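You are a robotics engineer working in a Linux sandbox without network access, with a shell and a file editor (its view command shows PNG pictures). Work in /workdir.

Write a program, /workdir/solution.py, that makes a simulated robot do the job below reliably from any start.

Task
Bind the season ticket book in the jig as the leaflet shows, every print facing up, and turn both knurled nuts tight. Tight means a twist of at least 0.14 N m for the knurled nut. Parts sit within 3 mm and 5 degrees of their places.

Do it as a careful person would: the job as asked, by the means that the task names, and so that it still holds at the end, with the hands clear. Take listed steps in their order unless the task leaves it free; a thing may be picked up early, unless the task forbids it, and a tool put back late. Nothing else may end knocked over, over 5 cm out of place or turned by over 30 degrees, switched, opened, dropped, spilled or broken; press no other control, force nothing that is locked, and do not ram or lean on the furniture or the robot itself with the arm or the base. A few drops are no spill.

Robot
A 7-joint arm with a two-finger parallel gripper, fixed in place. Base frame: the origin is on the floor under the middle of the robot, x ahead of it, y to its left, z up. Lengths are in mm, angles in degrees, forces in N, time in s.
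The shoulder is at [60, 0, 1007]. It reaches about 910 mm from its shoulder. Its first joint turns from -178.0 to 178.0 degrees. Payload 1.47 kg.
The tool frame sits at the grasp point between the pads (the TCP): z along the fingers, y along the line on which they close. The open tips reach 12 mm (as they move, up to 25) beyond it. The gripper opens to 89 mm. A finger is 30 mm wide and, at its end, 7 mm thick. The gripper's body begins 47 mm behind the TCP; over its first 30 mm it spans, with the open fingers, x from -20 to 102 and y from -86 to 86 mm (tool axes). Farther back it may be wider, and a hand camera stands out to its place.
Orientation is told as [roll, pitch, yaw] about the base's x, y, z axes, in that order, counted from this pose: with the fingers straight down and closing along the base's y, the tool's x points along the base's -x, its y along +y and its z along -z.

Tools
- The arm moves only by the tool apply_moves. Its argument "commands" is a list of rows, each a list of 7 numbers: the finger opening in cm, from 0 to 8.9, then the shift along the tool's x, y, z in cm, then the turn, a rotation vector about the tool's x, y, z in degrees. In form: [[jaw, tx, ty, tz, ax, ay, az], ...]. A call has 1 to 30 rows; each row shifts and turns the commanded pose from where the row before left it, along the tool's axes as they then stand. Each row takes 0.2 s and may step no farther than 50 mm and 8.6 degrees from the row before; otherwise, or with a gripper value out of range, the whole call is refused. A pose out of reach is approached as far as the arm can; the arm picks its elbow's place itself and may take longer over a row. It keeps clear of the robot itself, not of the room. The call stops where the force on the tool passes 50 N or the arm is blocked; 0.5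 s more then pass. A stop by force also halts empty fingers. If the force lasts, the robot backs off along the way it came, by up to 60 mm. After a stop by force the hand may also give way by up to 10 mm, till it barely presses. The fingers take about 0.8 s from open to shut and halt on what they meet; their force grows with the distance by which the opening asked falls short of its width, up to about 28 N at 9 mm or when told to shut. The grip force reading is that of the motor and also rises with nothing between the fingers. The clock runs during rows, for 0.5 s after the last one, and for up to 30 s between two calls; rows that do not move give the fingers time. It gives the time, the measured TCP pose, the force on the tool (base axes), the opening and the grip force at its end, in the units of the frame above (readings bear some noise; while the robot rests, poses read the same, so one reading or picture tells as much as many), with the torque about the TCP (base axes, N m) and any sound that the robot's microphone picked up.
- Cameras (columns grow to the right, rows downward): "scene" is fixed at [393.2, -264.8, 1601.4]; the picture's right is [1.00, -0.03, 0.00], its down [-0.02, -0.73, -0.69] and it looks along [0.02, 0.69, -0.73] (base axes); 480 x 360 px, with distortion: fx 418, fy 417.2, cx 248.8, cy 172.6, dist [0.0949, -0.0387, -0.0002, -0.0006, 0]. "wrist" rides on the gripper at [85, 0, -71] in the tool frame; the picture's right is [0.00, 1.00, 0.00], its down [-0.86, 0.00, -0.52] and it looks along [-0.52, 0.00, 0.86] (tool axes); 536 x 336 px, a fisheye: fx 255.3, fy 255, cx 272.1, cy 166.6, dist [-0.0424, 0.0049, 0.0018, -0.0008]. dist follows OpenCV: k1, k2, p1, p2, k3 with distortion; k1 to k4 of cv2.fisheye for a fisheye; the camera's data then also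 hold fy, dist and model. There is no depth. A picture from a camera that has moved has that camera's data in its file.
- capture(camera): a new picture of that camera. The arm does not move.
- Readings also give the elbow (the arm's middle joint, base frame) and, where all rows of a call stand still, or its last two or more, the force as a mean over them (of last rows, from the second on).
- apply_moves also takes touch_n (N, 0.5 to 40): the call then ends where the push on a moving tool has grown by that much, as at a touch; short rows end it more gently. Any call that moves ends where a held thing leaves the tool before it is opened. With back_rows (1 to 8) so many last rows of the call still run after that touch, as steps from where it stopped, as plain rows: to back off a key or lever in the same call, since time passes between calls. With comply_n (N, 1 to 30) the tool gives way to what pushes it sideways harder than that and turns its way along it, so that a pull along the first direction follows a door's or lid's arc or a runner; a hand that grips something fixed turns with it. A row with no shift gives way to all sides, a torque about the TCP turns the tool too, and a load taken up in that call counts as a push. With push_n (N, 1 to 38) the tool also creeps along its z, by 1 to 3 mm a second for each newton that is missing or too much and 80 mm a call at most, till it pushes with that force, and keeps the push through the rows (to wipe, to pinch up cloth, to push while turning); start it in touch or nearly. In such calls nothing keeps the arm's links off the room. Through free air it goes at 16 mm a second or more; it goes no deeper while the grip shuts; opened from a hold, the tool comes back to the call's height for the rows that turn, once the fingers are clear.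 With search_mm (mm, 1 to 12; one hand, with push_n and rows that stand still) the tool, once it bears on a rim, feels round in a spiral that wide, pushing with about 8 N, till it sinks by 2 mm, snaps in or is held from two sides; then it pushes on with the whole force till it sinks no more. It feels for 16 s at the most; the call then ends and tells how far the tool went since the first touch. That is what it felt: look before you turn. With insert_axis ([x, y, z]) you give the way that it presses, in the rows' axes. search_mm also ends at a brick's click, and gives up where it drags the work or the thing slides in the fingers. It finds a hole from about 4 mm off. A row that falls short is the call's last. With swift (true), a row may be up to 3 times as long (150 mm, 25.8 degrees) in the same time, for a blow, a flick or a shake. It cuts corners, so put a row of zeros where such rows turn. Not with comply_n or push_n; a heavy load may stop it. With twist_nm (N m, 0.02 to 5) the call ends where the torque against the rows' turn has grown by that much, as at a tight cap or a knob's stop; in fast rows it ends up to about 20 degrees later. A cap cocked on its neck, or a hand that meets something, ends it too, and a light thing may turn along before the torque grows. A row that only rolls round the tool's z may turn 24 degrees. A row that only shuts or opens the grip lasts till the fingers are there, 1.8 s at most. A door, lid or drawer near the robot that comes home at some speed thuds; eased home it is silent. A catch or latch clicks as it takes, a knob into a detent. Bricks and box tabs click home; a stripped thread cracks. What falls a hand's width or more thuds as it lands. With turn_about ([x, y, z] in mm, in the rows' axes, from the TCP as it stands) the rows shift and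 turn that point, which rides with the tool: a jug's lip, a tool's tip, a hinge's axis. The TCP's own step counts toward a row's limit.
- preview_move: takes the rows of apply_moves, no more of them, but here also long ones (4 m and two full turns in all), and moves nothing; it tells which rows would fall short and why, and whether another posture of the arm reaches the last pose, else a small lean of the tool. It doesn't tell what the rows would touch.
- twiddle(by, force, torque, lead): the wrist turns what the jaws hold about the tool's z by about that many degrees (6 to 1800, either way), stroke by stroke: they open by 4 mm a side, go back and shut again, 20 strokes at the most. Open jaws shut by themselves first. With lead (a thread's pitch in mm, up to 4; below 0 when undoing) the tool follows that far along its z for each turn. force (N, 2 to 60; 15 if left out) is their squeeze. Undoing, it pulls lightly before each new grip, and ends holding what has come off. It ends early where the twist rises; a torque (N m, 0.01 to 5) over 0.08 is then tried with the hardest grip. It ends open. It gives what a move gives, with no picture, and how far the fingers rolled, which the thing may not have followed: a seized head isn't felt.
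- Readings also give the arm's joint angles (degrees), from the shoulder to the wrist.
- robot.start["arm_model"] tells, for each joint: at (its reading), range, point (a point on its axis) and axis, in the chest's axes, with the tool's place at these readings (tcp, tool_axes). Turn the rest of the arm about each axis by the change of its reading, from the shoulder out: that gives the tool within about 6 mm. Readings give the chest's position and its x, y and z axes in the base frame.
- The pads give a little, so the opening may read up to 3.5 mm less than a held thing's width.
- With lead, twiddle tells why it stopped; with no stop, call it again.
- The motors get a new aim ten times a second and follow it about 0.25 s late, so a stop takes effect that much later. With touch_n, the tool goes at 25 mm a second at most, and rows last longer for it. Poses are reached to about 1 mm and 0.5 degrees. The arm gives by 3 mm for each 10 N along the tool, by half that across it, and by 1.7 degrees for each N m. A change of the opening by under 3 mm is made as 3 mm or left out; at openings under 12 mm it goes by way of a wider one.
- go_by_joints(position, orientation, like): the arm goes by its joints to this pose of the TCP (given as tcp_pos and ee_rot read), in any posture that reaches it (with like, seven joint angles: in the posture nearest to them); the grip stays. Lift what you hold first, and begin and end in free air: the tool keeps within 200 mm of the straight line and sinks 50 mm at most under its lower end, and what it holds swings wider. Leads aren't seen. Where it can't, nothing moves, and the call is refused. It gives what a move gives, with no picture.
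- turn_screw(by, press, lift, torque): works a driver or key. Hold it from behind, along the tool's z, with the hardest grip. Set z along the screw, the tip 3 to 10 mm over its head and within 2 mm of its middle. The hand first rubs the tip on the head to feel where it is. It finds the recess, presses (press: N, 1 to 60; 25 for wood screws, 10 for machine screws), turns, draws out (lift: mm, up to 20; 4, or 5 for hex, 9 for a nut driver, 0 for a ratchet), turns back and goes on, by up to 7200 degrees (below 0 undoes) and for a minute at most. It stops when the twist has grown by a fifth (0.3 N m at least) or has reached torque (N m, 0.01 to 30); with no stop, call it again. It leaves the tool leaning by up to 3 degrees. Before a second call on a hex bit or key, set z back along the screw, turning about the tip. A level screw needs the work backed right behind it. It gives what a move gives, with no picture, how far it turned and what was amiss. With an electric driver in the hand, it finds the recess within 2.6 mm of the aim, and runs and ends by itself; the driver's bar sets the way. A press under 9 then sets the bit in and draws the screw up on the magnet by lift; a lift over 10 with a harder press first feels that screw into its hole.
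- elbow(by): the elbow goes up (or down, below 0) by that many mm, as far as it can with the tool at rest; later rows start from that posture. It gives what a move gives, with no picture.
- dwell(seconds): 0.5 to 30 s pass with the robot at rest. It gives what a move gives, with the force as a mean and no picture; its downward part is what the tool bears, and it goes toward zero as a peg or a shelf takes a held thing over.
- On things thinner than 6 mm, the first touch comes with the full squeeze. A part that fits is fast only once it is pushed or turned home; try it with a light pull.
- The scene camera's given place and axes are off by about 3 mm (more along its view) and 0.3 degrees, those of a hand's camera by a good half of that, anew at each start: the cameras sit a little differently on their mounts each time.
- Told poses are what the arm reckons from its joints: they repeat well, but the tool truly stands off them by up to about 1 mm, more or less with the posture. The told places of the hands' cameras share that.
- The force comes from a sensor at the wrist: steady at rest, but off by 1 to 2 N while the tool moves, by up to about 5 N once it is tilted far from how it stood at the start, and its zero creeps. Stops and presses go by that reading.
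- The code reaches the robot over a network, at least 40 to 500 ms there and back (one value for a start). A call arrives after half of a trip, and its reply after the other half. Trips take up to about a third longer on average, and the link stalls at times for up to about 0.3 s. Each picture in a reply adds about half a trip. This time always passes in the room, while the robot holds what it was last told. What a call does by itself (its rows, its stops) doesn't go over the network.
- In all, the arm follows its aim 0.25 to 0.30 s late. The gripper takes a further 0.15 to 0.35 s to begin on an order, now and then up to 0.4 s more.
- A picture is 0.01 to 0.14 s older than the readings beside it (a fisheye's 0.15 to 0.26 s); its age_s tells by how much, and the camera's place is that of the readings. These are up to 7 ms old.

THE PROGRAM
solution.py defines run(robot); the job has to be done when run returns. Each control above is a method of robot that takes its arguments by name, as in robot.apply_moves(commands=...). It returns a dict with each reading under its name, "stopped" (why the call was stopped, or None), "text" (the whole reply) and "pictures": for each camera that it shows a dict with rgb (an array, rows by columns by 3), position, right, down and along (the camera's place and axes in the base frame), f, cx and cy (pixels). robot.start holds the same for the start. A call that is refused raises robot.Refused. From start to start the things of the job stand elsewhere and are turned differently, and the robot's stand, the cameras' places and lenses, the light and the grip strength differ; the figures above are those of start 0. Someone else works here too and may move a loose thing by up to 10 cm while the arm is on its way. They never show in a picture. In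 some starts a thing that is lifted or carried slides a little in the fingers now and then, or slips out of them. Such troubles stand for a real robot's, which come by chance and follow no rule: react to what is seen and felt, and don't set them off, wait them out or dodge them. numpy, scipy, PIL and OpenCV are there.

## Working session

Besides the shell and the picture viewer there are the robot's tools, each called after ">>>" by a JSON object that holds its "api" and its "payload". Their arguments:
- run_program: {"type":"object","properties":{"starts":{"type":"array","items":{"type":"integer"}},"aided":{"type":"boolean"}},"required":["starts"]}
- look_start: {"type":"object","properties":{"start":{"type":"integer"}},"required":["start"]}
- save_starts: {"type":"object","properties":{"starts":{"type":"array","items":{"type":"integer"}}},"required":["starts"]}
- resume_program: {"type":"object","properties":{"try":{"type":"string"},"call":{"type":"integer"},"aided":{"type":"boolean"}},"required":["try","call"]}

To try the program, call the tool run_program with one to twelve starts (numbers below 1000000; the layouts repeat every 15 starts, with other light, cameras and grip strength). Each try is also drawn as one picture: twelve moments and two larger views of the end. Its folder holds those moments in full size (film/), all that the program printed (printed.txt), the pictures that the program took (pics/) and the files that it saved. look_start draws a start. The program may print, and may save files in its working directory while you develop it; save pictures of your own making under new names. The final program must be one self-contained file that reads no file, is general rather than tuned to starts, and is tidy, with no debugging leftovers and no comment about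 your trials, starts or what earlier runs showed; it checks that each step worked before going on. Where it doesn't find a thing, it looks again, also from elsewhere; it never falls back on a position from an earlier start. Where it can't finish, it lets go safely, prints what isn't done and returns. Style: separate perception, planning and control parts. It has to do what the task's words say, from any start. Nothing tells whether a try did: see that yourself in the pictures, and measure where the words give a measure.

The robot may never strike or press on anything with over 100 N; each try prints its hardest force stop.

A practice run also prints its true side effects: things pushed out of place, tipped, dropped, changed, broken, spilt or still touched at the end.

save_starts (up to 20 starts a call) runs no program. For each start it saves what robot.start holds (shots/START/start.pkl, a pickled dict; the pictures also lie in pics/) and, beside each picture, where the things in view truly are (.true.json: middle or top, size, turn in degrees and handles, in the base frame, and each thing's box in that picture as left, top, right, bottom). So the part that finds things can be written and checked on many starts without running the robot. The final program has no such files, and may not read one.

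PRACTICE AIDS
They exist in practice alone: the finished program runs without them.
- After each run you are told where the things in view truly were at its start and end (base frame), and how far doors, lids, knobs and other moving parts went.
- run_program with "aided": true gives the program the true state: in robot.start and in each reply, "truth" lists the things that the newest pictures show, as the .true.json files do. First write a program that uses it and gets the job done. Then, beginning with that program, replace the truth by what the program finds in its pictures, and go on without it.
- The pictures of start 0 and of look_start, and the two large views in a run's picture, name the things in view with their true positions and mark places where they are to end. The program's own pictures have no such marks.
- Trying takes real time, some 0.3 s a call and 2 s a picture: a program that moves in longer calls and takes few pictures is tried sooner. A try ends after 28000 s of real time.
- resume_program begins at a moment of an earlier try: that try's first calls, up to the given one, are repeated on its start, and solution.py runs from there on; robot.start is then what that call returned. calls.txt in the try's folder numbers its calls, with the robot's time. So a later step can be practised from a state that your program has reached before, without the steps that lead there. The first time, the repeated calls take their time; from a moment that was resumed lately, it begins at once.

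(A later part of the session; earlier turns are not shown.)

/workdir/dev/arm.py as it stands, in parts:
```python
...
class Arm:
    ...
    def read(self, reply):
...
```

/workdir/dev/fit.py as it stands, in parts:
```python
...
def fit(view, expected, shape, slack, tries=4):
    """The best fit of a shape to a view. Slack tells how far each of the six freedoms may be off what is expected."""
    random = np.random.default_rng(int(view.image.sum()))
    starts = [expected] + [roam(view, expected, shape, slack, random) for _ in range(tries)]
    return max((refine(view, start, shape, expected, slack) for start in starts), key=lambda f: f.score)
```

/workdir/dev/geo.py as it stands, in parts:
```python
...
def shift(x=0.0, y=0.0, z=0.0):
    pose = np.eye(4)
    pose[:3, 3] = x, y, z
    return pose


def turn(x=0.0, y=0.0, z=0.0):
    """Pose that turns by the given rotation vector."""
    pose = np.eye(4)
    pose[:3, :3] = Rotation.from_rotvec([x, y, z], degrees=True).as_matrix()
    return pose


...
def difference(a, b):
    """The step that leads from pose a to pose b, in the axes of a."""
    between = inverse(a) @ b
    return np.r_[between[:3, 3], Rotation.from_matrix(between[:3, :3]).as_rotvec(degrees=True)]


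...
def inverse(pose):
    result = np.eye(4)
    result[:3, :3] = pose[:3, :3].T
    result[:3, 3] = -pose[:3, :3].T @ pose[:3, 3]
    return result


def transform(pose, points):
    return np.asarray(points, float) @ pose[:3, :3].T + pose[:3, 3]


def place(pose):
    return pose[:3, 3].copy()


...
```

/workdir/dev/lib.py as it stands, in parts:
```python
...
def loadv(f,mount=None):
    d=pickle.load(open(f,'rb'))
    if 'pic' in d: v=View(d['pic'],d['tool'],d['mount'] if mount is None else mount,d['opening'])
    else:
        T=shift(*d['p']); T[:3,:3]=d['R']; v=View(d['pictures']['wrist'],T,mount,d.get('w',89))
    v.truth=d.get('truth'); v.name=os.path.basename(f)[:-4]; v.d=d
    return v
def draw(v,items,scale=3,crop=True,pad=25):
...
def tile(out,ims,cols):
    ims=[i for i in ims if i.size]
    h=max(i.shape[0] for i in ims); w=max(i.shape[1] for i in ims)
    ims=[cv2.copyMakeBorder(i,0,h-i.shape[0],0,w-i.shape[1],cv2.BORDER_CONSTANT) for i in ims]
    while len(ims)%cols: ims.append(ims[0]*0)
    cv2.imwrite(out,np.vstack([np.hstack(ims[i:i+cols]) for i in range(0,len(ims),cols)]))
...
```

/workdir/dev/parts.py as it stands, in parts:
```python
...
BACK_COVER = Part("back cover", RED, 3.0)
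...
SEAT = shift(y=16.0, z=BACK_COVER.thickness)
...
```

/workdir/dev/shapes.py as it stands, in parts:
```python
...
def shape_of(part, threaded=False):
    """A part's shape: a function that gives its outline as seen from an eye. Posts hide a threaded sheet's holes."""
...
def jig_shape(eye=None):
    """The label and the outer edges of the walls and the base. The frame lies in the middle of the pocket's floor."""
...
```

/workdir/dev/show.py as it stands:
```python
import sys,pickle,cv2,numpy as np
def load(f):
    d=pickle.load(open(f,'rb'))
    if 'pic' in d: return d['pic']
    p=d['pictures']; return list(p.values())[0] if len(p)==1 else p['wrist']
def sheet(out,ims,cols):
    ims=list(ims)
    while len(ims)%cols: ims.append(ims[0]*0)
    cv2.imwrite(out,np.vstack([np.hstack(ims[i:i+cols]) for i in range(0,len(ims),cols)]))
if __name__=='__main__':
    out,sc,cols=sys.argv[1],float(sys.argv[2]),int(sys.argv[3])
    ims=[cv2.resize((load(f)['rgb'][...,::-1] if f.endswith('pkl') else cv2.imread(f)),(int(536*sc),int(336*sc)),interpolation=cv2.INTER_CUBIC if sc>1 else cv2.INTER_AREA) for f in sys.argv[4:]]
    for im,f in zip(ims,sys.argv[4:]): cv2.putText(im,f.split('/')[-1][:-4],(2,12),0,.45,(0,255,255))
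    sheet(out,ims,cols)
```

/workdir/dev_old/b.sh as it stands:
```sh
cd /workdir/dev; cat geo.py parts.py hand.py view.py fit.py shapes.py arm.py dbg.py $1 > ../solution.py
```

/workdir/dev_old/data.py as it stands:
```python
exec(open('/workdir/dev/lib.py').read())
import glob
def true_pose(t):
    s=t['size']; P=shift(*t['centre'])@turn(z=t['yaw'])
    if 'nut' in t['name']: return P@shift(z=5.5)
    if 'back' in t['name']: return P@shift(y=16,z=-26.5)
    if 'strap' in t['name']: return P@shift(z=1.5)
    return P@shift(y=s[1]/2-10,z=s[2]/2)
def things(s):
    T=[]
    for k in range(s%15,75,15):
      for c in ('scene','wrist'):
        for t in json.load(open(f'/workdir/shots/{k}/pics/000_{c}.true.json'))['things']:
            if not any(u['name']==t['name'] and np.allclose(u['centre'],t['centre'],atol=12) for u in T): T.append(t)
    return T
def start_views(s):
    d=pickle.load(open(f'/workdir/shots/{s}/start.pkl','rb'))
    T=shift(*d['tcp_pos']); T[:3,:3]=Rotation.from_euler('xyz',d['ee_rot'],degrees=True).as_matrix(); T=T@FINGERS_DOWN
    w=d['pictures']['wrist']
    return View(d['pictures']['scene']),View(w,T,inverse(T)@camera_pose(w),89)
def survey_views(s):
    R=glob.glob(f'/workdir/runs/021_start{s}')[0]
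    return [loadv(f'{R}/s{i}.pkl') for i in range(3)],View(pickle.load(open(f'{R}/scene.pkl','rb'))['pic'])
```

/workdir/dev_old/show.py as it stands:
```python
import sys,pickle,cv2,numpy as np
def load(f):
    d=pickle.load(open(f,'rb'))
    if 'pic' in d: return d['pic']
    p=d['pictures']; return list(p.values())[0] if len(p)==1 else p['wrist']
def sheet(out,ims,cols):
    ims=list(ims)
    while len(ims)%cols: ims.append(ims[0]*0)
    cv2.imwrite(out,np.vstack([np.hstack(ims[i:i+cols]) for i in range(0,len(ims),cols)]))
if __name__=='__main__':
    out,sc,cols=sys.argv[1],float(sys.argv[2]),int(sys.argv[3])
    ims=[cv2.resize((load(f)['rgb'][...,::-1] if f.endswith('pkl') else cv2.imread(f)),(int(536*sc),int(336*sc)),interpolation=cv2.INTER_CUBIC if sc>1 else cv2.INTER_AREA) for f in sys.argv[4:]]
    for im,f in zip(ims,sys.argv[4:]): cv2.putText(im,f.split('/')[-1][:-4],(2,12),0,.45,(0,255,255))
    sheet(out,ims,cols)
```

>>> {"api": "run_program", "payload": {"starts": [16,9]}}

```text
start 16: the program crashed; ended at 709 s after 300 calls; force stops 0; side effects: none; picture: runs/026_start16/film.png
truly, at the start (base frame, mm): back cover middle [228.0, 526.0, 785.0], turned -36.0 degrees; green ticket pad middle [530.0, 242.0, 758.0], turned -46.0 degrees; orange ticket pad middle [39.0, 555.0, 758.0], turned -36.0 degrees; blue ticket pad middle [710.0, 179.0, 758.0], turned -46.0 degrees; black divider middle [582.0, 56.0, 756.0], turned -46.0 degrees; pink ticket pad middle [141.0, 696.0, 758.0], turned -36.0 degrees; yellow ticket pad middle [467.0, 181.0, 758.0], turned -46.0 degrees; purple ticket pad middle [178.0, 455.0, 758.0], turned -36.0 degrees; white divider middle [88.0, 622.0, 756.0], turned -36.0 degrees; front cover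 middle [647.0, 119.0, 756.0], turned -46.0 degrees; binding strap middle [279.0, 597.0, 756.0], turned -36.0 degrees; knurled nut middle [336.0, 297.0, 745.0], turned 147.0 degrees; knurled nut middle [313.0, 333.0, 745.0], turned -130.0 degrees; ribbed board middle [589.0, 180.0, 747.0], turned -46.0 degrees; box leaflet middle [715.0, 397.0, 873.0], turned 135.0 degrees
truly, at the end (base frame, mm): back cover middle [396.0, 397.0, 782.0], turned -45.0 degrees; green ticket pad middle [396.0, 397.0, 759.0], turned -45.0 degrees; orange ticket pad middle [397.0, 397.0, 765.0], turned -45.0 degrees; blue ticket pad middle [397.0, 397.0, 771.0], turned -45.0 degrees; pink ticket pad middle [397.0, 397.0, 778.0], turned -45.0 degrees; yellow ticket pad middle [397.0, 397.0, 784.0], turned -45.0 degrees; purple ticket pad middle [397.0, 397.0, 790.0], turned -45.0 degrees; white divider middle [394.0, 394.0, 794.0], turned -45.0 degrees; front cover middle [396.0, 397.0, 797.0], turned -45.0 degrees; binding strap middle [407.0, 409.0, 800.0], turned 135.0 degrees; knurled nut middle [336.0, 297.0, 745.0], turned 147.0 degrees; knurled nut middle [375.0, 440.0, 813.0], turned 104.0 degrees; ribbed board middle [159.0, 576.0, 747.0], turned -36.0 degrees; ticket book leaflet middle [386.0, 731.0, 873.0], turned -43.0 degrees; box leaflet middle [715.0, 397.0, 873.0], turned 135.0 degrees; ribbed board middle [589.0, 180.0, 747.0], turned -46.0 degrees
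truly, parts that move: teal box right side turns from 90 (shut) to 0 (open) degrees: 0 at the start, 0 to 0 on the way, 0 at the end; teal box right back ear turns from 90 (shut) to 0 (open) degrees: 0 at the start, 0 to 0 on the way, 0 at the end; teal box right lid wing turns from 90 (shut) to 0 (open) degrees: 0 at the start, 0 to 0 on the way, 0 at the end
2  0.14] 0.93 0.09
[244 p37 564s]   tamp 3.2 3.0 z 822.5 F [-2.2 -2.6  6.8] M [0.   0.03 0.03] w 0.0 
[244 p37 564s]   grew -0.1
[244 p37 564s] binding strap lead [279.01 597.45 757.83] 144.33 0.07 [0.94 0.98 1.68]
[246 p38 576s]   measure [-0.14  0.59 -0.29 -0.01 -0.39 -0.1 ] 0.82 1.48 mis 0.03
[252 p38 587s]   grip z 773.3 F [-0.3 -0.1 -0.2] M [ 0.02 -0.04  0.01] w 17.9 
[255 p39 596s]   held [ 1.44  0.41 -2.49  0.89 -0.98 -0.07] 0.76 moved 0.25
[255 p39 596s]   posts [ 0.33 -0.22  0.01  0.    0.    0.13] 0.9
[260 p39 604s]   lower: room 8.5 below tips 1.06 z 831.7 F [-0.8 -1.1  0.4] M [-0.03 -0.08 -0.05] w 17.9 stopped in row 4: the force on the tool changed by as much as was asked; the commanded pos
[261 p39 608s]   feel: room 0.5 [0.04 0.38] z 823.7 F [-0.2 -0.6  1. ] M [ 0.03 -0.02  0.01] w 17.9 stopped in row 2: it sank and bears again, or is held from two sides; the commanded pose i
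[264 p40 611s]   placed [-0.43  0.07 -0.5  -0.1  -0.15  0.38] 0.71 0.3
[268 p40 621s]   tamp 3.0 2.9 z 825.4 F [-2.2 -2.2  6.7] M [-0.05 -0.02  0.01] w 0.0 
[268 p40 621s]   grew -0.1
[280 p46 644s] knurled nut lead [312.7  333.75 750.95] -35.41 0.07 [1.19 1.   1.73]
[282 p47 654s]   measure [-0.32  0.03 -2.36 -6.23 -4.05 -0.  ] 0.82 1.4 mis 0.1
[287 p47 664s]   short 1.88 z 766.5 F [-0.3  0.3 -0.2] M [-0.02 -0.05  0.01] w 32.3 stopped in row 6: the force on the tool changed by as much as was asked; the commanded pos
[289 p47 667s]   grip z 767.4 F [-0.8  0.   0. ] M [ 0.04 -0.13  0.02] w 20.0 
[293 p48 678s]   held [0.36 0.01 0.83 0.09 4.83 0.  ] 0.88 moved 0.13
[293 p48 678s]   posts [0. 0. 0. 0. 0. 0.] 0.0
[293 p48 678s]   nut in hand [ 0.16  0.01 18.15]
[298 p48 687s]   touch -1.95 z 838.7 F [-1.  0.  0.] M [ 0.02 -0.1   0.02] w 20.0 stopped in row 5: the force on the tool changed by as much as was asked; the commanded pos
Traceback (most recent call last):
  File "solution.py", line 1156, in run
    job.attempt(job.add_nut, x)
    ~~~~~~~~~~~^^^^^^^^^^^^^^^^
  File "solution.py", line 1025, in attempt
    return step(*arguments, choice)
  File "solution.py", line 1135, in add_nut
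    say('  twiddle', z(), arm.joints[6], arm.text[-330:].replace('\n', '|'))  #dbg
                          ^^^^^^^^^^
AttributeError: 'Arm' object has no attribute 'joints'

start 9: the program crashed; ended at 548 s after 265 calls; force stops 0; side effects: none; picture: runs/026_start9/film.png
truly, at the start (base frame, mm): back cover middle [213.0, 580.0, 785.0], turned -41.0 degrees; green ticket pad middle [543.0, 283.0, 758.0], turned -41.0 degrees; orange ticket pad middle [28.0, 626.0, 758.0], turned -41.0 degrees; blue ticket pad middle [728.0, 235.0, 758.0], turned -41.0 degrees; black divider middle [611.0, 102.0, 756.0], turned -41.0 degrees; pink ticket pad middle [142.0, 757.0, 758.0], turned -41.0 degrees; yellow ticket pad middle [486.0, 217.0, 758.0], turned -41.0 degrees; purple ticket pad middle [156.0, 515.0, 758.0], turned -41.0 degrees; white divider middle [82.0, 689.0, 756.0], turned -41.0 degrees; front cover middle [671.0, 170.0, 756.0], turned -41.0 degrees; binding strap middle [270.0, 646.0, 756.0], turned -41.0 degrees; knurled nut middle [422.0, 345.0, 745.0], turned -30.0 degrees; knurled nut middle [253.0, 410.0, 745.0], turned -69.0 degrees; ribbed board middle [607.0, 226.0, 747.0], turned -41.0 degrees; box leaflet middle [715.0, 468.0, 873.0], turned 135.0 degrees
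truly, at the end (base frame, mm): back cover middle [395.0, 466.0, 782.0], turned -45.0 degrees; green ticket pad middle [543.0, 283.0, 758.0], turned -41.0 degrees; orange ticket pad middle [28.0, 626.0, 758.0], turned -41.0 degrees; blue ticket pad middle [728.0, 235.0, 758.0], turned -41.0 degrees; black divider middle [611.0, 102.0, 756.0], turned -41.0 degrees; pink ticket pad middle [142.0, 757.0, 758.0], turned -41.0 degrees; yellow ticket pad middle [486.0, 217.0, 758.0], turned -41.0 degrees; purple ticket pad middle [156.0, 515.0, 758.0], turned -41.0 degrees; white divider middle [82.0, 689.0, 756.0], turned -41.0 degrees; front cover middle [671.0, 170.0, 756.0], turned -41.0 degrees; binding strap middle [270.0, 646.0, 756.0], turned -41.0 degrees; knurled nut middle [422.0, 345.0, 745.0], turned -30.0 degrees; knurled nut middle [253.0, 410.0, 745.0], turned -69.0 degrees; ribbed board middle [149.0, 636.0, 747.0], turned -41.0 degrees; ticket book leaflet middle [373.0, 764.0, 873.0], turned -45.0 degrees
truly, parts that move: teal box right front ear turns from 90 (shut) to 0 (open) degrees: -0 at the start, -0 to -0 on the way, -0 at the end
04] w 0.0 
[211 p84 436s] TROUBLE the back cover did not come up with the hand z 807.4 F [ 0.4  0.1 -0.2] M [-0.02  0.05 -0.04] w 0.0 
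[224 p90 460s] back cover lead [220.78 580.17 758.1 ] 48.39 0.26 [0.44 0.6  1.22]
[226 p91 470s]   measure [   2.94  -27.16  -15.74   -0.75   -2.34 -179.8 ] 0.77 1.33 mis 0.52
[228 p92 473s]   measure [ -4.5  -34.01   0.18   0.9    2.47 179.97] 0.66 1.24 mis 0.54
[230 p93 476s]   measure [  8.03 -34.92   1.07   0.28   0.58 179.91] 0.65 1.26 mis 0.53
[230 p93 476s] back cover lead [254.08 552.62 743.96] 48.63 2.11 [0.27 0.7  1.22]
[232 p94 481s]   measure [ 9.26 -1.4   0.15  3.1  -0.27  0.  ] 0.8 1.31 mis 0.58
[234 p95 484s]   measure [-1.15  0.67  5.84 -4.14 13.37  1.22] 0.68 1.2 mis 0.57
[236 p96 488s]   measure [ 2.44 -0.22 -0.97 -3.35  9.54  0.28] 0.69 1.2 mis 0.56
[248 p102 510s] back cover lead [223.53 583.92 753.32] -131.82 6.28 [0.4  0.8  1.36]
[250 p103 519s]   measure [ -7.54   1.51   4.79  -6.55 -12.82  -0.84] 0.72 1.3 mis 0.56
[252 p104 522s]   measure [ -1.98   1.03 -12.58  -4.23  -7.75   0.8 ] 0.75 1.32 mis 0.55
[254 p105 526s]   measure [-5.74 -0.46 -0.84 -3.99 -4.95  0.92] 0.6 1.16 mis 0.56
[254 p105 526s] back cover lead [257.38 553.3  758.27] 47.15 21.46 [0.24 0.74 1.22]
[256 p106 531s]   measure [ -2.     4.8  -18.05   3.21   7.17   1.16] 0.62 1.11 mis 0.56
[258 p107 535s]   measure [4.89 0.3  4.72 2.33 6.94 1.68] 0.7 1.2 mis 0.58
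[264 p107 546s]   grip z 797.5 F [ 0.  -0.3 -0.4] M [ 0.01  0.01 -0.01] w 0.0 
[264 p107 546s] TROUBLE the back cover did not come up with the hand z 797.5 F [ 0.  -0.3 -0.4] M [ 0.01  0.01 -0.01] w 0.0 
Traceback (most recent call last):
  File "solution.py", line 1151, in run
    job.attempt(job.seat_cover)
    ~~~~~~~~~~~^^^^^^^^^^^^^^^^
  File "solution.py", line 1030, in attempt
    raise last
  File "solution.py", line 1025, in attempt
    return step(*arguments, choice)
  File "solution.py", line 1034, in seat_cover
    self.fetch(BACK_COVER, choice)
    ~~~~~~~~~~^^^^^^^^^^^^^^^^^^^^
  File "solution.py", line 984, in fetch
    self.take(part, pose, grasp)
    ~~~~~~~~~^^^^^^^^^^^^^^^^^^^
  File "solution.py", line 976, in take
    raise Trouble(f"the {part.name} did not come up with the hand")
<run_path>.Trouble: the back cover did not come up with the hand
```

```bash
cd /workdir; head -24 runs/026_start9/printed.txt | cut -c1-130; grep -E "TROUBLE|grew|felt|tamp|SOUND" runs/026_start16/printed.txt | cut -c1-110; ls runs/026_start9/*.pkl | head -20 | tr '\n' ' '
```

```text
[15 p7 34s] jig [397.01 466.45 754.  ] -45.31 0.85
[15 p7 34s] back cover lead [213.08 578.69 757.58] -40.29 0.52 [0.72 0.78 1.35]
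[17 p8 41s]   measure [ 0.07  1.92  0.48 -0.94 -0.28 -0.98] 0.8 1.39 mis 0.19
[23 p8 52s]   grip z 807.0 F [ 0.1 -0.1 -0.1] M [ 0.02  0.   -0.01] w 6.0 
[26 p9 57s]   held [ 0.94 -0.02 -0.41 -0.17 -0.09 -0.07] 0.93 moved 0.0
[31 p9 65s]   cover at [ 0.36 -0.24  0.78  0.01  0.16  0.07] z 804.5 F [ 0.2 -0.1  0.5] M [-0.03 -0.04  0.01] w 6.0 stopped in row
[34 p10 68s]   seated [ 2.06 -0.21 -1.95 -0.35 -3.11  0.37] 0.77
[34 p10 68s] TROUBLE the back cover does not lie in the jig z 854.5 F [-0.3 -0.1  0.1] M [ 0.03 -0.05  0.  ] w 18.1 
[47 p16 92s] back cover lead [221.63 580.24 757.76] 43.64 20.29 [0.43 0.74 1.3 ]
[49 p17 100s]   measure [   4.85  -35.51   -9.29  -17.11  -26.31 -173.9 ] 0.74 1.31 mis 0.58
[51 p18 104s]   measure [ -2.01   0.15   9.    -4.55 -14.51  -1.35] 0.74 1.31 mis 0.6
[53 p19 107s]   measure [  -2.92  -31.59   -5.56    9.69    4.98 -179.02] 0.61 1.14 mis 0.57
[53 p19 107s] back cover lead [263.29 558.21 743.23] 48.8 0.79 [0.25 0.76 1.29]
[55 p20 112s]   measure [-1.73  2.4   7.82 -2.5  14.19  1.25] 0.71 1.22 mis 0.56
[57 p21 116s]   measure [ 12.06  -0.5   -5.24   3.41 -13.39  -1.45] 0.7 1.22 mis 0.57
[59 p22 119s]   measure [ -16.31  -31.65    0.72   -0.51   -0.33 -179.94] 0.74 1.19 mis 0.57
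[59 p22 119s] back cover lead [668.9  167.64 758.7 ] -42.19 15.56 [0.25 0.62 1.01]
[61 p23 126s]   measure [-1.36  2.58  4.21 15.76 -0.15  0.4 ] 0.7 1.14 mis 2.69
[73 p29 147s] back cover lead [224.55 584.51 758.27] -131.1 11.92 [0.43 0.72 1.31]
[75 p30 156s]   measure [-9.44  1.12  4.17 -2.35 -4.32 -0.41] 0.61 1.19 mis 0.55
[77 p31 159s]   measure [-4.33  0.1  -1.21 -2.39 -2.71  0.19] 0.62 1.2 mis 0.63
[83 p31 170s]   grip z 814.2 F [0.4 0.1 0. ] M [-0.01  0.06  0.01] w 0.0 
[83 p31 170s] TROUBLE the back cover did not come up with the hand z 814.2 F [0.4 0.1 0. ] M [-0.01  0.06  0.01] w 0.0 
[96 p37 192s] back cover lead [223.96 584.09 757.77] -131.37 0.3 [0.39 0.62 1.26]
[38 p10 88s]   tamp 1.0 1.0 z 780.5 F [-2.  -2.7  6. ] M [0.03 0.09 0.03] w 0.0 
[60 p13 139s]   tamp 7.0 6.9 z 786.4 F [-2.1 -2.2  6. ] M [-0.13  0.01 -0.01] w 0.0 
[60 p13 139s]   grew -0.1
[83 p16 191s]   tamp 7.0 6.9 z 792.4 F [-1.6 -0.9  5.7] M [-0.02  0.05  0.  ] w 0.0 
[83 p16 191s]   grew 0.0
[106 p19 242s]   tamp 7.1 7.0 z 798.5 F [-2.  -2.5  5.8] M [-0.02  0.08  0.05] w 0.0 
[106 p19 242s]   grew 0.1
[130 p22 300s]   tamp 3.1 2.8 z 800.3 F [-0.4 -0.2  5.9] M [-0.01 -0.01 -0.01] w 0.0 
[130 p22 300s]   grew -0.2
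[153 p25 350s]   tamp 6.8 6.7 z 806.2 F [-0.7 -1.4  5.3] M [-0.08 -0.04  0.02] w 0.0 
[153 p25 350s]   grew -0.1
[177 p28 417s]   tamp 6.9 6.8 z 812.3 F [-0.2  0.   4.6] M [ 0.02 -0.02  0.04] w 0.0 
[177 p28 417s]   grew 0.1
[201 p31 469s]   tamp 6.6 6.4 z 817.9 F [-1.  -2.   6.8] M [-0.05  0.03  0.03] w 0.0 
[201 p31 469s]   grew -0.4
[224 p34 519s]   tamp 2.4 2.1 z 819.6 F [-1.8 -2.6  6.8] M [-0.01  0.05  0.04] w 0.0 
[224 p34 519s]   grew -0.3
[244 p37 564s]   tamp 3.2 3.0 z 822.5 F [-2.2 -2.6  6.8] M [0.   0.03 0.03] w 0.0 
[244 p37 564s]   grew -0.1
[268 p40 621s]   tamp 3.0 2.9 z 825.4 F [-2.2 -2.2  6.7] M [-0.05 -0.02  0.01] w 0.0 
[268 p40 621s]   grew -0.1
runs/026_start9/001_survey.pkl runs/026_start9/002_survey.pkl runs/026_start9/003_survey.pkl runs/026_start9/004_survey.pkl runs/026_start9/005_survey.pkl runs/026_start9/006_survey.pkl runs/026_start9/007_jig.pkl runs/026_start9/008_back.pkl runs/026_start9/009_back.pkl runs/026_start9/010_back.pkl runs/026_start9/011_survey.pkl runs/026_start9/012_survey.pkl runs/026_start9/013_survey.pkl runs/026_start9/014_survey.pkl runs/026_start9/015_survey.pkl runs/026_start9/016_survey.pkl runs/026_start9/017_back.pkl runs/026_start9/018_back.pkl runs/026_start9/019_back.pkl runs/026_start9/020_back.pkl 
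```

```bash
cd /workdir/dev; cat > t20.py <<'E'
exec(open('/workdir/dev/data.py').read())
R='/workdir/runs/026_start9/'
J=shift(397.01,466.45,752)@turn(z=-45.31); seat=J@SEAT
v=loadv(R+'007_jig.pkl'); ims=[]
for sl in ([2,2,.5,.01,.01,1],[2,2,.05,.01,.01,1],[2,2,5,.01,.01,1]):
    f=fit(v,J,jig_shape,np.array(sl)); print(difference(J,f.pose),f.support,f.score)
ims.append(draw(v,[(f.pose,jig_shape())],scale=3,pad=12))
v=loadv(R+'010_back.pkl'); sh=shape_of(BACK_COVER)
for sl in ([1.5,1.5,.1,.1,.1,1.5],[1.5,1.5,2,2,2,1.5]):
    f=fit(v,seat,sh,np.array(sl)); print(difference(seat,f.pose),f.support,f.score)
    ims.append(draw(v,[(f.pose,sh(transform(inverse(f.pose),place(v.pose))))],scale=3,pad=12))
tile('/workdir/v/a.png',ims,3)
E
python3 t20.py
```

```text
[ 0.01  0.03  1.9  -0.   -0.    0.01] 0.8484848484848485 1.4442422515246585
[ 0.19  0.17  0.05 -0.   -0.    0.07] 0.5454545454545454 1.1532327797611408
[-0.03 -0.04  2.19 -0.   -0.   -0.02] 0.8484848484848485 1.4693634942751017
[ 0.46  0.03 -0.03  0.03  0.06  0.27] 0.6363636363636364 1.2682565205784513
[ 1.5  -0.16 -1.69 -0.26 -2.43  0.4 ] 0.7727272727272727 1.4173500896805382
```

View /workdir/v/a.png

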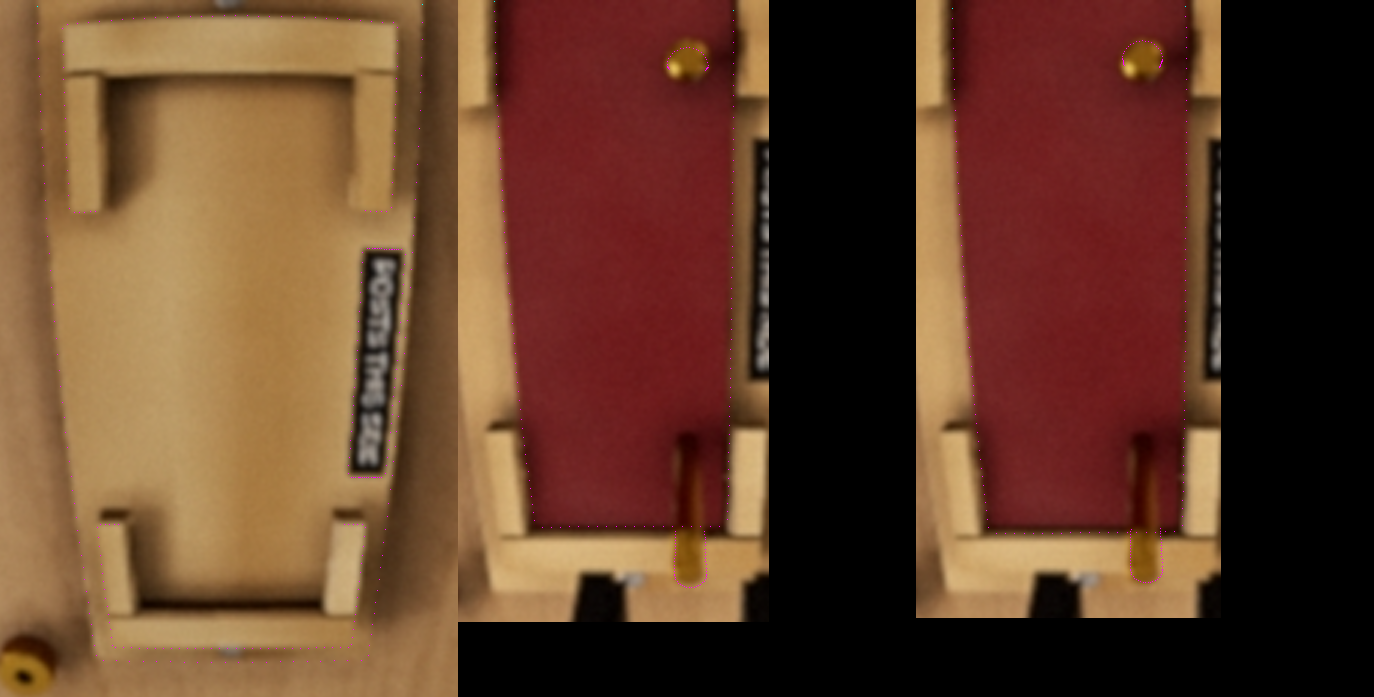

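```bash
cd /workdir; python3 dev/show.py v/a.png 1.4 2 runs/026_start16/04[0789]*.pkl; tail -5 runs/026_start16/calls.txt
```

```text
296 684.0 s apply_moves
297 685.4 s apply_moves
298 687.4 s apply_moves
299 687.9 s capture
300 709.2 s twiddle
```

View /workdir/v/a.png

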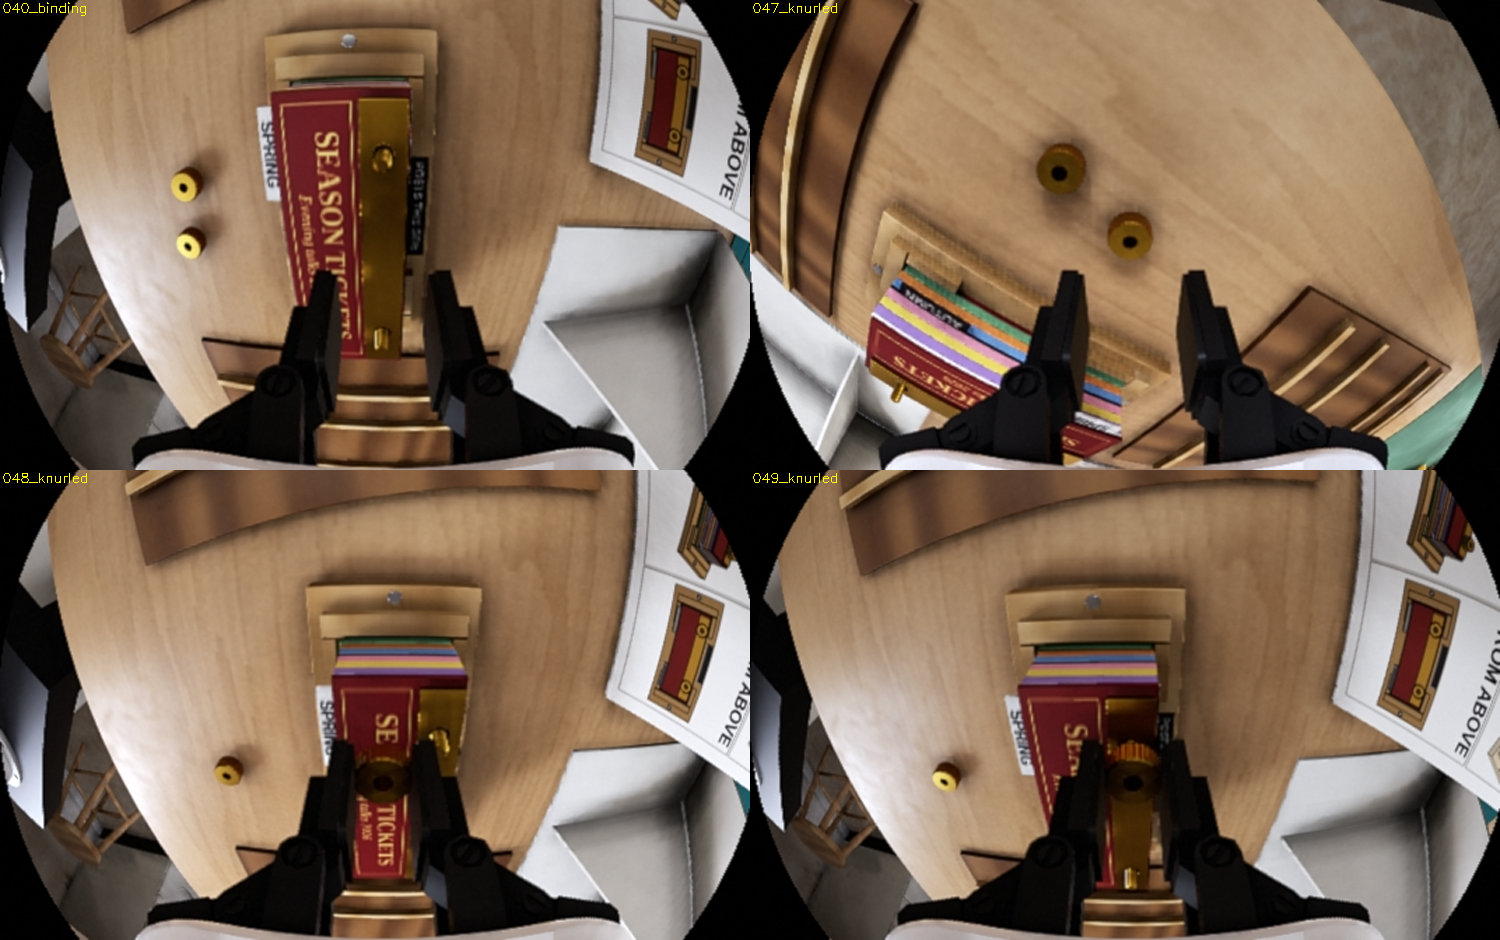

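```bash
cd /workdir/dev; cat b.sh; wc -l *.py; cat job.py
```

```text
cd /workdir/dev; cat geo.py parts.py hand.py view.py fit.py shapes.py find.py plan.py arm.py dbg.py "$@" > ../solution.py
    89 arm.py
    79 base.py
    35 data.py
    29 dbg.py
    19 e1.py
    44 e10.py
    93 e11.py
    31 e12.py
    10 e13.py
    75 e14.py
     8 e15.py
    16 e16.py
     7 e17.py
    23 e2.py
    27 e3.py
    16 e4.py
    27 e5.py
    24 e6.py
    19 e7.py
    88 e8.py
    10 e9.py
   176 find.py
   139 fit.py
    93 geo.py
    23 hand.py
   290 job.py
    29 lib.py
    47 parts.py
   110 plan.py
    24 reach_test.py
    71 shapes.py
    14 show.py
    30 t1.py
    18 t10.py
    17 t11.py
     8 t12.py
    14 t13.py
    18 t14.py
    17 t15.py
    12 t16.py
    17 t17.py
    17 t18.py
    23 t19.py
    40 t2.py
    12 t20.py
    55 t3.py
     7 t4.py
    36 t5.py
    17 t6.py
    10 t7.py
    17 t8.py
    19 t9.py
    89 view.py
  2278 total


class Job:
    """Binds the book, step by step."""

    def __init__(self, robot):
        self.arm = Arm(robot)
        scene = camera_pose(robot.start["pictures"]["scene"])
        self.ahead = bearing(scene @ shift(z=(TABLE - scene[2, 3]) / scene[2, 2]))
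        self.views, self.emptied, self.spare = [], [], []
        self.surveys = 0
        self.jig = self.posts = self.stack = self.top = None
        self.part = self.held = None

    # Looking

    def survey(self):
        """Look over the table from above, each time from somewhat different places."""
        D.tag = 'survey'  #dbg
        aside, inward = ((0, 0), (10, 40), (-10, 20))[self.surveys % 3]
        self.surveys += 1
        self.arm.jaw = FULL_OPENING
        self.views, self.emptied = [], []
        for direction, radius in ((-32, 560), (0, 560), (32, 560), (32, 440), (0, 440), (-32, 440)):
            self.arm.travel(viewpoint(self.ahead + aside + direction, radius - inward))
            self.views.append(self.arm.look())

    def begin(self):
        """Get the first views, correct the camera's mount by them, and find the jig."""
        self.arm.reposture(viewpoint(self.ahead - 32, 450, 1060, 0))
        self.survey()
        self.arm.mount = shift(*-np.median([mount_error(view) for view in self.views], 0)) @ self.arm.mount
        for view in self.views:
            view.pose = view.tool @ self.arm.mount
        for _ in range(3):
            guess = find_jig(self.views)
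            if guess is not None:
                D.tag = 'jig'  #dbg
                self.arm.travel(guess @ shift(x=20, z=100) @ FINGERS_DOWN)
                found = fit(self.arm.look(), guess, jig_shape, np.array([2.0, 2.0, 0.5, 0.01, 0.01, 1.0]))
                say('jig', place(found.pose), heading(found.pose), found.support)  #dbg
                if found.support > 0.55:
                    self.jig = at_height(found.pose, JIG_HEIGHT)
                    return
            self.survey()
        raise Trouble("the jig was not found")

    def locate(self, part, choice):
        """Find a part and measure it from close above. Returns its pose and the grasp to take it by."""
        for again in range(3):
            if again or not self.views:
                self.survey()
            taken = self.emptied + [place(self.jig @ shift(x=x, y=y)) for x, y in ((0, 0), (-45, 16), (45, 16))]
            for guess in islice(find(part, self.views, taken), 3):
                say(part.name, 'lead', place(guess @ middle(part)), heading(guess), slope(guess), np.array(find.last))  #dbg
                found = self.close_in(part, guess, choice)
                if found:
                    return found
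        raise Trouble(f"the {part.name} was not found within reach")

    def close_in(self, part, guess, choice):
        D.tag = part.name.split()[0]  #dbg
        for _ in range(3):
            grasps = grasps_of(part, guess, jig_points(self.jig, self.stack))
            if not grasps:
                return None
            grasp = grasps[choice % len(grasps)]
            self.arm.jaw = grasp.jaw
            self.arm.travel(raised(guess @ grasp.tool, 58.0 if part is BACK_COVER else 45.0))
            pose = measure(self.arm.look(), part, guess)
            if pose is None:
                return None
            if near(guess, pose, 8.0, 8.0):
                return pose, grasp
            guess = pose
        return None

    def look_at_held(self):
        """Measure where the held part is in the hand. Returns the view."""
        view = self.arm.look()
        pose = measure_held(view, self.part, self.arm.pose @ self.held)
        if pose is None or not self.holding():
            raise Trouble(f"the {self.part.name} is not in the hand as it should be")
        self.held = inverse(self.arm.pose) @ pose
        return view

    # Taking and putting down

    def holding(self):
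        return self.part is not None and abs(self.arm.opening - grip_width(self.part)) < 3.5

    def tool_for(self, pose):
        """The tool pose that puts the held part at a pose."""
        return pose @ inverse(self.held)

    def take(self, part, pose, grasp):
        arm, target = self.arm, pose @ grasp.tool
        arm.settle(target @ shift(z=-36.0 if part is BACK_COVER else -16.0))
        if not arm.move(target, step=4.0, touch_n=3.0):
            short = difference(arm.pose, target)[2]
            say('  short', short, state(arm))  #dbg
            growth = tip_depth(grip_width(part)) - tip_depth(grasp.jaw)
            if short + growth > OVERHANG + max(0.5 * part.thickness, 1.5):
                raise Trouble(f"something is in the way of the fingers at the {part.name}")
            arm.move(arm.pose @ shift(z=-growth - 0.2))
        arm.grip(0.0)
        self.part, self.held = part, inverse(arm.pose) @ pose
        say('  grip', state(arm))  #dbg
        if not (self.holding() and arm.move(raised(arm.aim, 25.0), step=10.0) and self.holding()):
            raise Trouble(f"the {part.name} did not come up with the hand")
        self.emptied.append(place(pose @ middle(part)))
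        if grasp.direct and part in SHEETS and abs(pose[2, 3] - part.thickness - TABLE - RIB_HEIGHT) < 3.0:
            self.spare.append(at_height(level(pose @ middle(part)), TABLE + RIB_HEIGHT))

    def fetch(self, part, choice):
        """Get a part into the hand. One that lies too far off for an upright grasp is first brought nearer."""
        pose, grasp = self.locate(part, choice)
        self.take(part, pose, grasp)
        if not grasp.direct:
            self.look_at_held()
            found = self.close_in(part, self.put_aside(), 0)
            if not found:
                raise Trouble(f"the {part.name} is not where it was put")
            self.take(part, *found)

    def put_aside(self):
        """Lay the held part on a free place. Returns its pose there."""
        part = self.part
        if part in SHEETS and self.spare:
            spot = self.spare[0]
        else:
            spot = at_height(self.jig @ shift(y=-110.0), TABLE)
        poses = [spot @ turn(z=angle) @ shift(z=part.thickness) @ inverse(middle(part)) for angle in (0, 180)]
        pose = min(poses, key=lambda p: (not reachable(self.tool_for(p)), abs(wrap(heading(self.tool_for(p)) - heading(self.arm.pose)))))
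        self.arm.travel(self.tool_for(raised(pose, 20.0)))
        self.arm.lower(22.0)
        say('  put aside', difference(pose, self.arm.pose @ self.held), state(self.arm))  #dbg
        self.release()
        return pose

    def release(self):
        self.arm.grip(grip_width(self.part) + 12.0)
        self.part = None

    def recover(self):
        """Get the hand empty and clear after a step that went wrong."""
        self.arm.rise()
        if self.holding():
            self.put_aside()
            self.arm.rise()
        self.part, self.views = None, []

    # The steps

    def attempt(self, step, *arguments):
        """Do a step, and begin it anew if it goes wrong."""
        for choice in range(ATTEMPTS):
            try:
                return step(*arguments, choice)
            except Trouble as trouble:
                say('TROUBLE', trouble, state(self.arm))  #dbg
                last = trouble
                self.recover()
        raise last

    def seat_cover(self, choice):
        arm, seat = self.arm, self.jig @ SEAT
        self.fetch(BACK_COVER, choice)
        arm.travel(self.tool_for(raised(seat, 16.0)))
        self.look_at_held()
        arm.settle(self.tool_for(raised(seat, 11.0)))
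        arm.lower(13.0, step=1.5)
        say('  cover at', difference(seat, arm.pose @ self.held), state(arm))  #dbg
        if (arm.pose @ self.held)[2, 3] > seat[2, 3] + 3.0:
            arm.feel()
            say('  felt', difference(seat, arm.pose @ self.held), state(arm))  #dbg
        self.release()
        arm.move(raised(arm.aim, 50.0), rest=2)
        found = fit(arm.look(), seat, shape_of(BACK_COVER), np.array([1.5, 1.5, 2.0, 2.0, 2.0, 1.5]))
        say('  seated', difference(seat, found.pose), found.support)  #dbg
        if found.support < 0.5 or not near(seat, found.pose, 4.0, 3.0):
            raise Trouble("the back cover does not lie in the jig")
        self.posts, self.stack = at_height(level(found.pose), seat[2, 3]), 0.0
        self.top = self.tamp()

    def thread(self):
        """Bring the held sheet down over the posts, as far as the finger tips let it go."""
        arm, part = self.arm, self.part
        over = shift(z=POST_HEIGHT + part.thickness + 4.0)
        arm.travel(self.tool_for(self.posts @ shift(y=-35.0) @ over))
        posts = measure_posts(self.look_at_held(), self.posts)
        if posts is not None:
            self.posts = posts
        arm.settle(self.tool_for(self.posts @ over))
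        floor = self.posts[2, 3] + self.stack

        def room():
            tips = arm.pose[2, 3] - tip_depth(arm.opening)
            return min(tips, (arm.pose @ self.held)[2, 3] - part.thickness) - floor

        for _ in range(3):
            before = room()
            arm.lower(before + 2.0)
            say('  lower: room', room(), 'below tips', self.posts[2, 3] + POST_HEIGHT - (arm.pose @ self.held)[2, 3] + part.thickness, state(arm))  #dbg
            if room() > 2.0 and self.holding():
                arm.feel()
                say('  feel: room', room(), difference(self.posts, arm.pose @ self.held)[:2], state(arm))  #dbg
            if room() < 2.0 or not self.holding():
                return True
            if room() > before - 1.5:
                break
        return False

    def tamp(self):
        """Press the book down lightly between its posts. Returns the height of the tool as it does so."""
        arm = self.arm
        target = self.posts @ shift(z=self.stack) @ FINGERS_DOWN @ shift(z=-tip_depth(0.0))
        arm.jaw = 0.0
        arm.move(raised(arm.aim, max(0.0, CARRY_HEIGHT - arm.aim[2, 3])))
        arm.travel(at_height(target, CARRY_HEIGHT))
        arm.lower(CARRY_HEIGHT - target[2, 3] + 3.0)
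        touch = arm.pose[2, 3]  #dbg
        arm.follow([arm.aim], rest=4, push_n=6.0)
        say('  tamp', touch - target[2, 3], arm.pose[2, 3] - target[2, 3], state(arm))  #dbg
        return arm.pose[2, 3]

    def add_sheet(self, part, choice):
        arm = self.arm
        self.fetch(part, choice // 2)
        for _ in range(3):
            if self.thread():
                break
        else:
            raise Trouble(f"the {part.name} does not go over the posts")
        self.release()
        arm.move(at_height(arm.aim, CARRY_HEIGHT), rest=2)
        view, rest = arm.look(), self.posts @ shift(z=self.stack + part.thickness)
        found = fit(view, rest, shape_of(part, True), np.array([1.0, 1.0, 2.0, 2.0, 2.0, 1.0]))
        say('  placed', difference(rest, found.pose), found.support, mismatch(view, part, found.pose))  #dbg
        top = self.tamp()
        say('  grew', top - self.top - part.thickness)  #dbg
        for k in range(3):
            if top - self.top - part.thickness > 0.8:
                arm.feel()
                say('  felt', difference(self.posts, arm.pose)[:3], state(arm))  #dbg
                top = self.tamp()
                say('  grew', top - self.top - part.thickness)  #dbg
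        self.top, self.stack = top, self.stack + part.thickness

    def add_nut(self, x, choice):
        arm = self.arm
        self.fetch(NUT, choice)
        spin = turn(z=heading(self.posts) + (180 if x < 0 else 0)) @ turn(x=180)
        def tool_over(height, aside=0.0):
            spot = place(self.posts @ shift(x=x, y=aside, z=POST_HEIGHT + NUT.thickness + height))
            return shift(*spot) @ spin @ shift(*-place(self.held))
        arm.travel(tool_over(5.0, -22.0))
        posts = measure_posts(self.look_at_held(), self.posts)
        say('  nut in hand', place(self.held))  #dbg
        if posts is not None:
            self.posts = posts
        arm.settle(tool_over(3.0))
        arm.lower(8.0, step=1.5)
        z = lambda: (arm.pose @ self.held)[2, 3] - NUT.thickness - self.posts[2, 3] - POST_HEIGHT
        say('  touch', z(), state(arm))  #dbg
        arm.look()
        for k in range(5):
            arm.read(arm.robot.twiddle(by=1800 if k else 360, force=15, torque=0.2, lead=1))
            say('  twiddle', z(), arm.joints[6], arm.text[-330:].replace('\n', '|'))  #dbg
            arm.look()
            if z() < -10 and 'twist' in arm.text: break
        self.part = None
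        arm.jaw = 40
        arm.rise()
        arm.look()


ATTEMPTS = 6


def run(robot):
    robot = Spy(robot)  #dbg
    job = Job(robot)
    job.begin()
    job.attempt(job.seat_cover)
    for part in SHEETS:
        job.attempt(job.add_sheet, part)
    job.views = []
    for x in (-POST_X, POST_X):
        job.attempt(job.add_nut, x)
```

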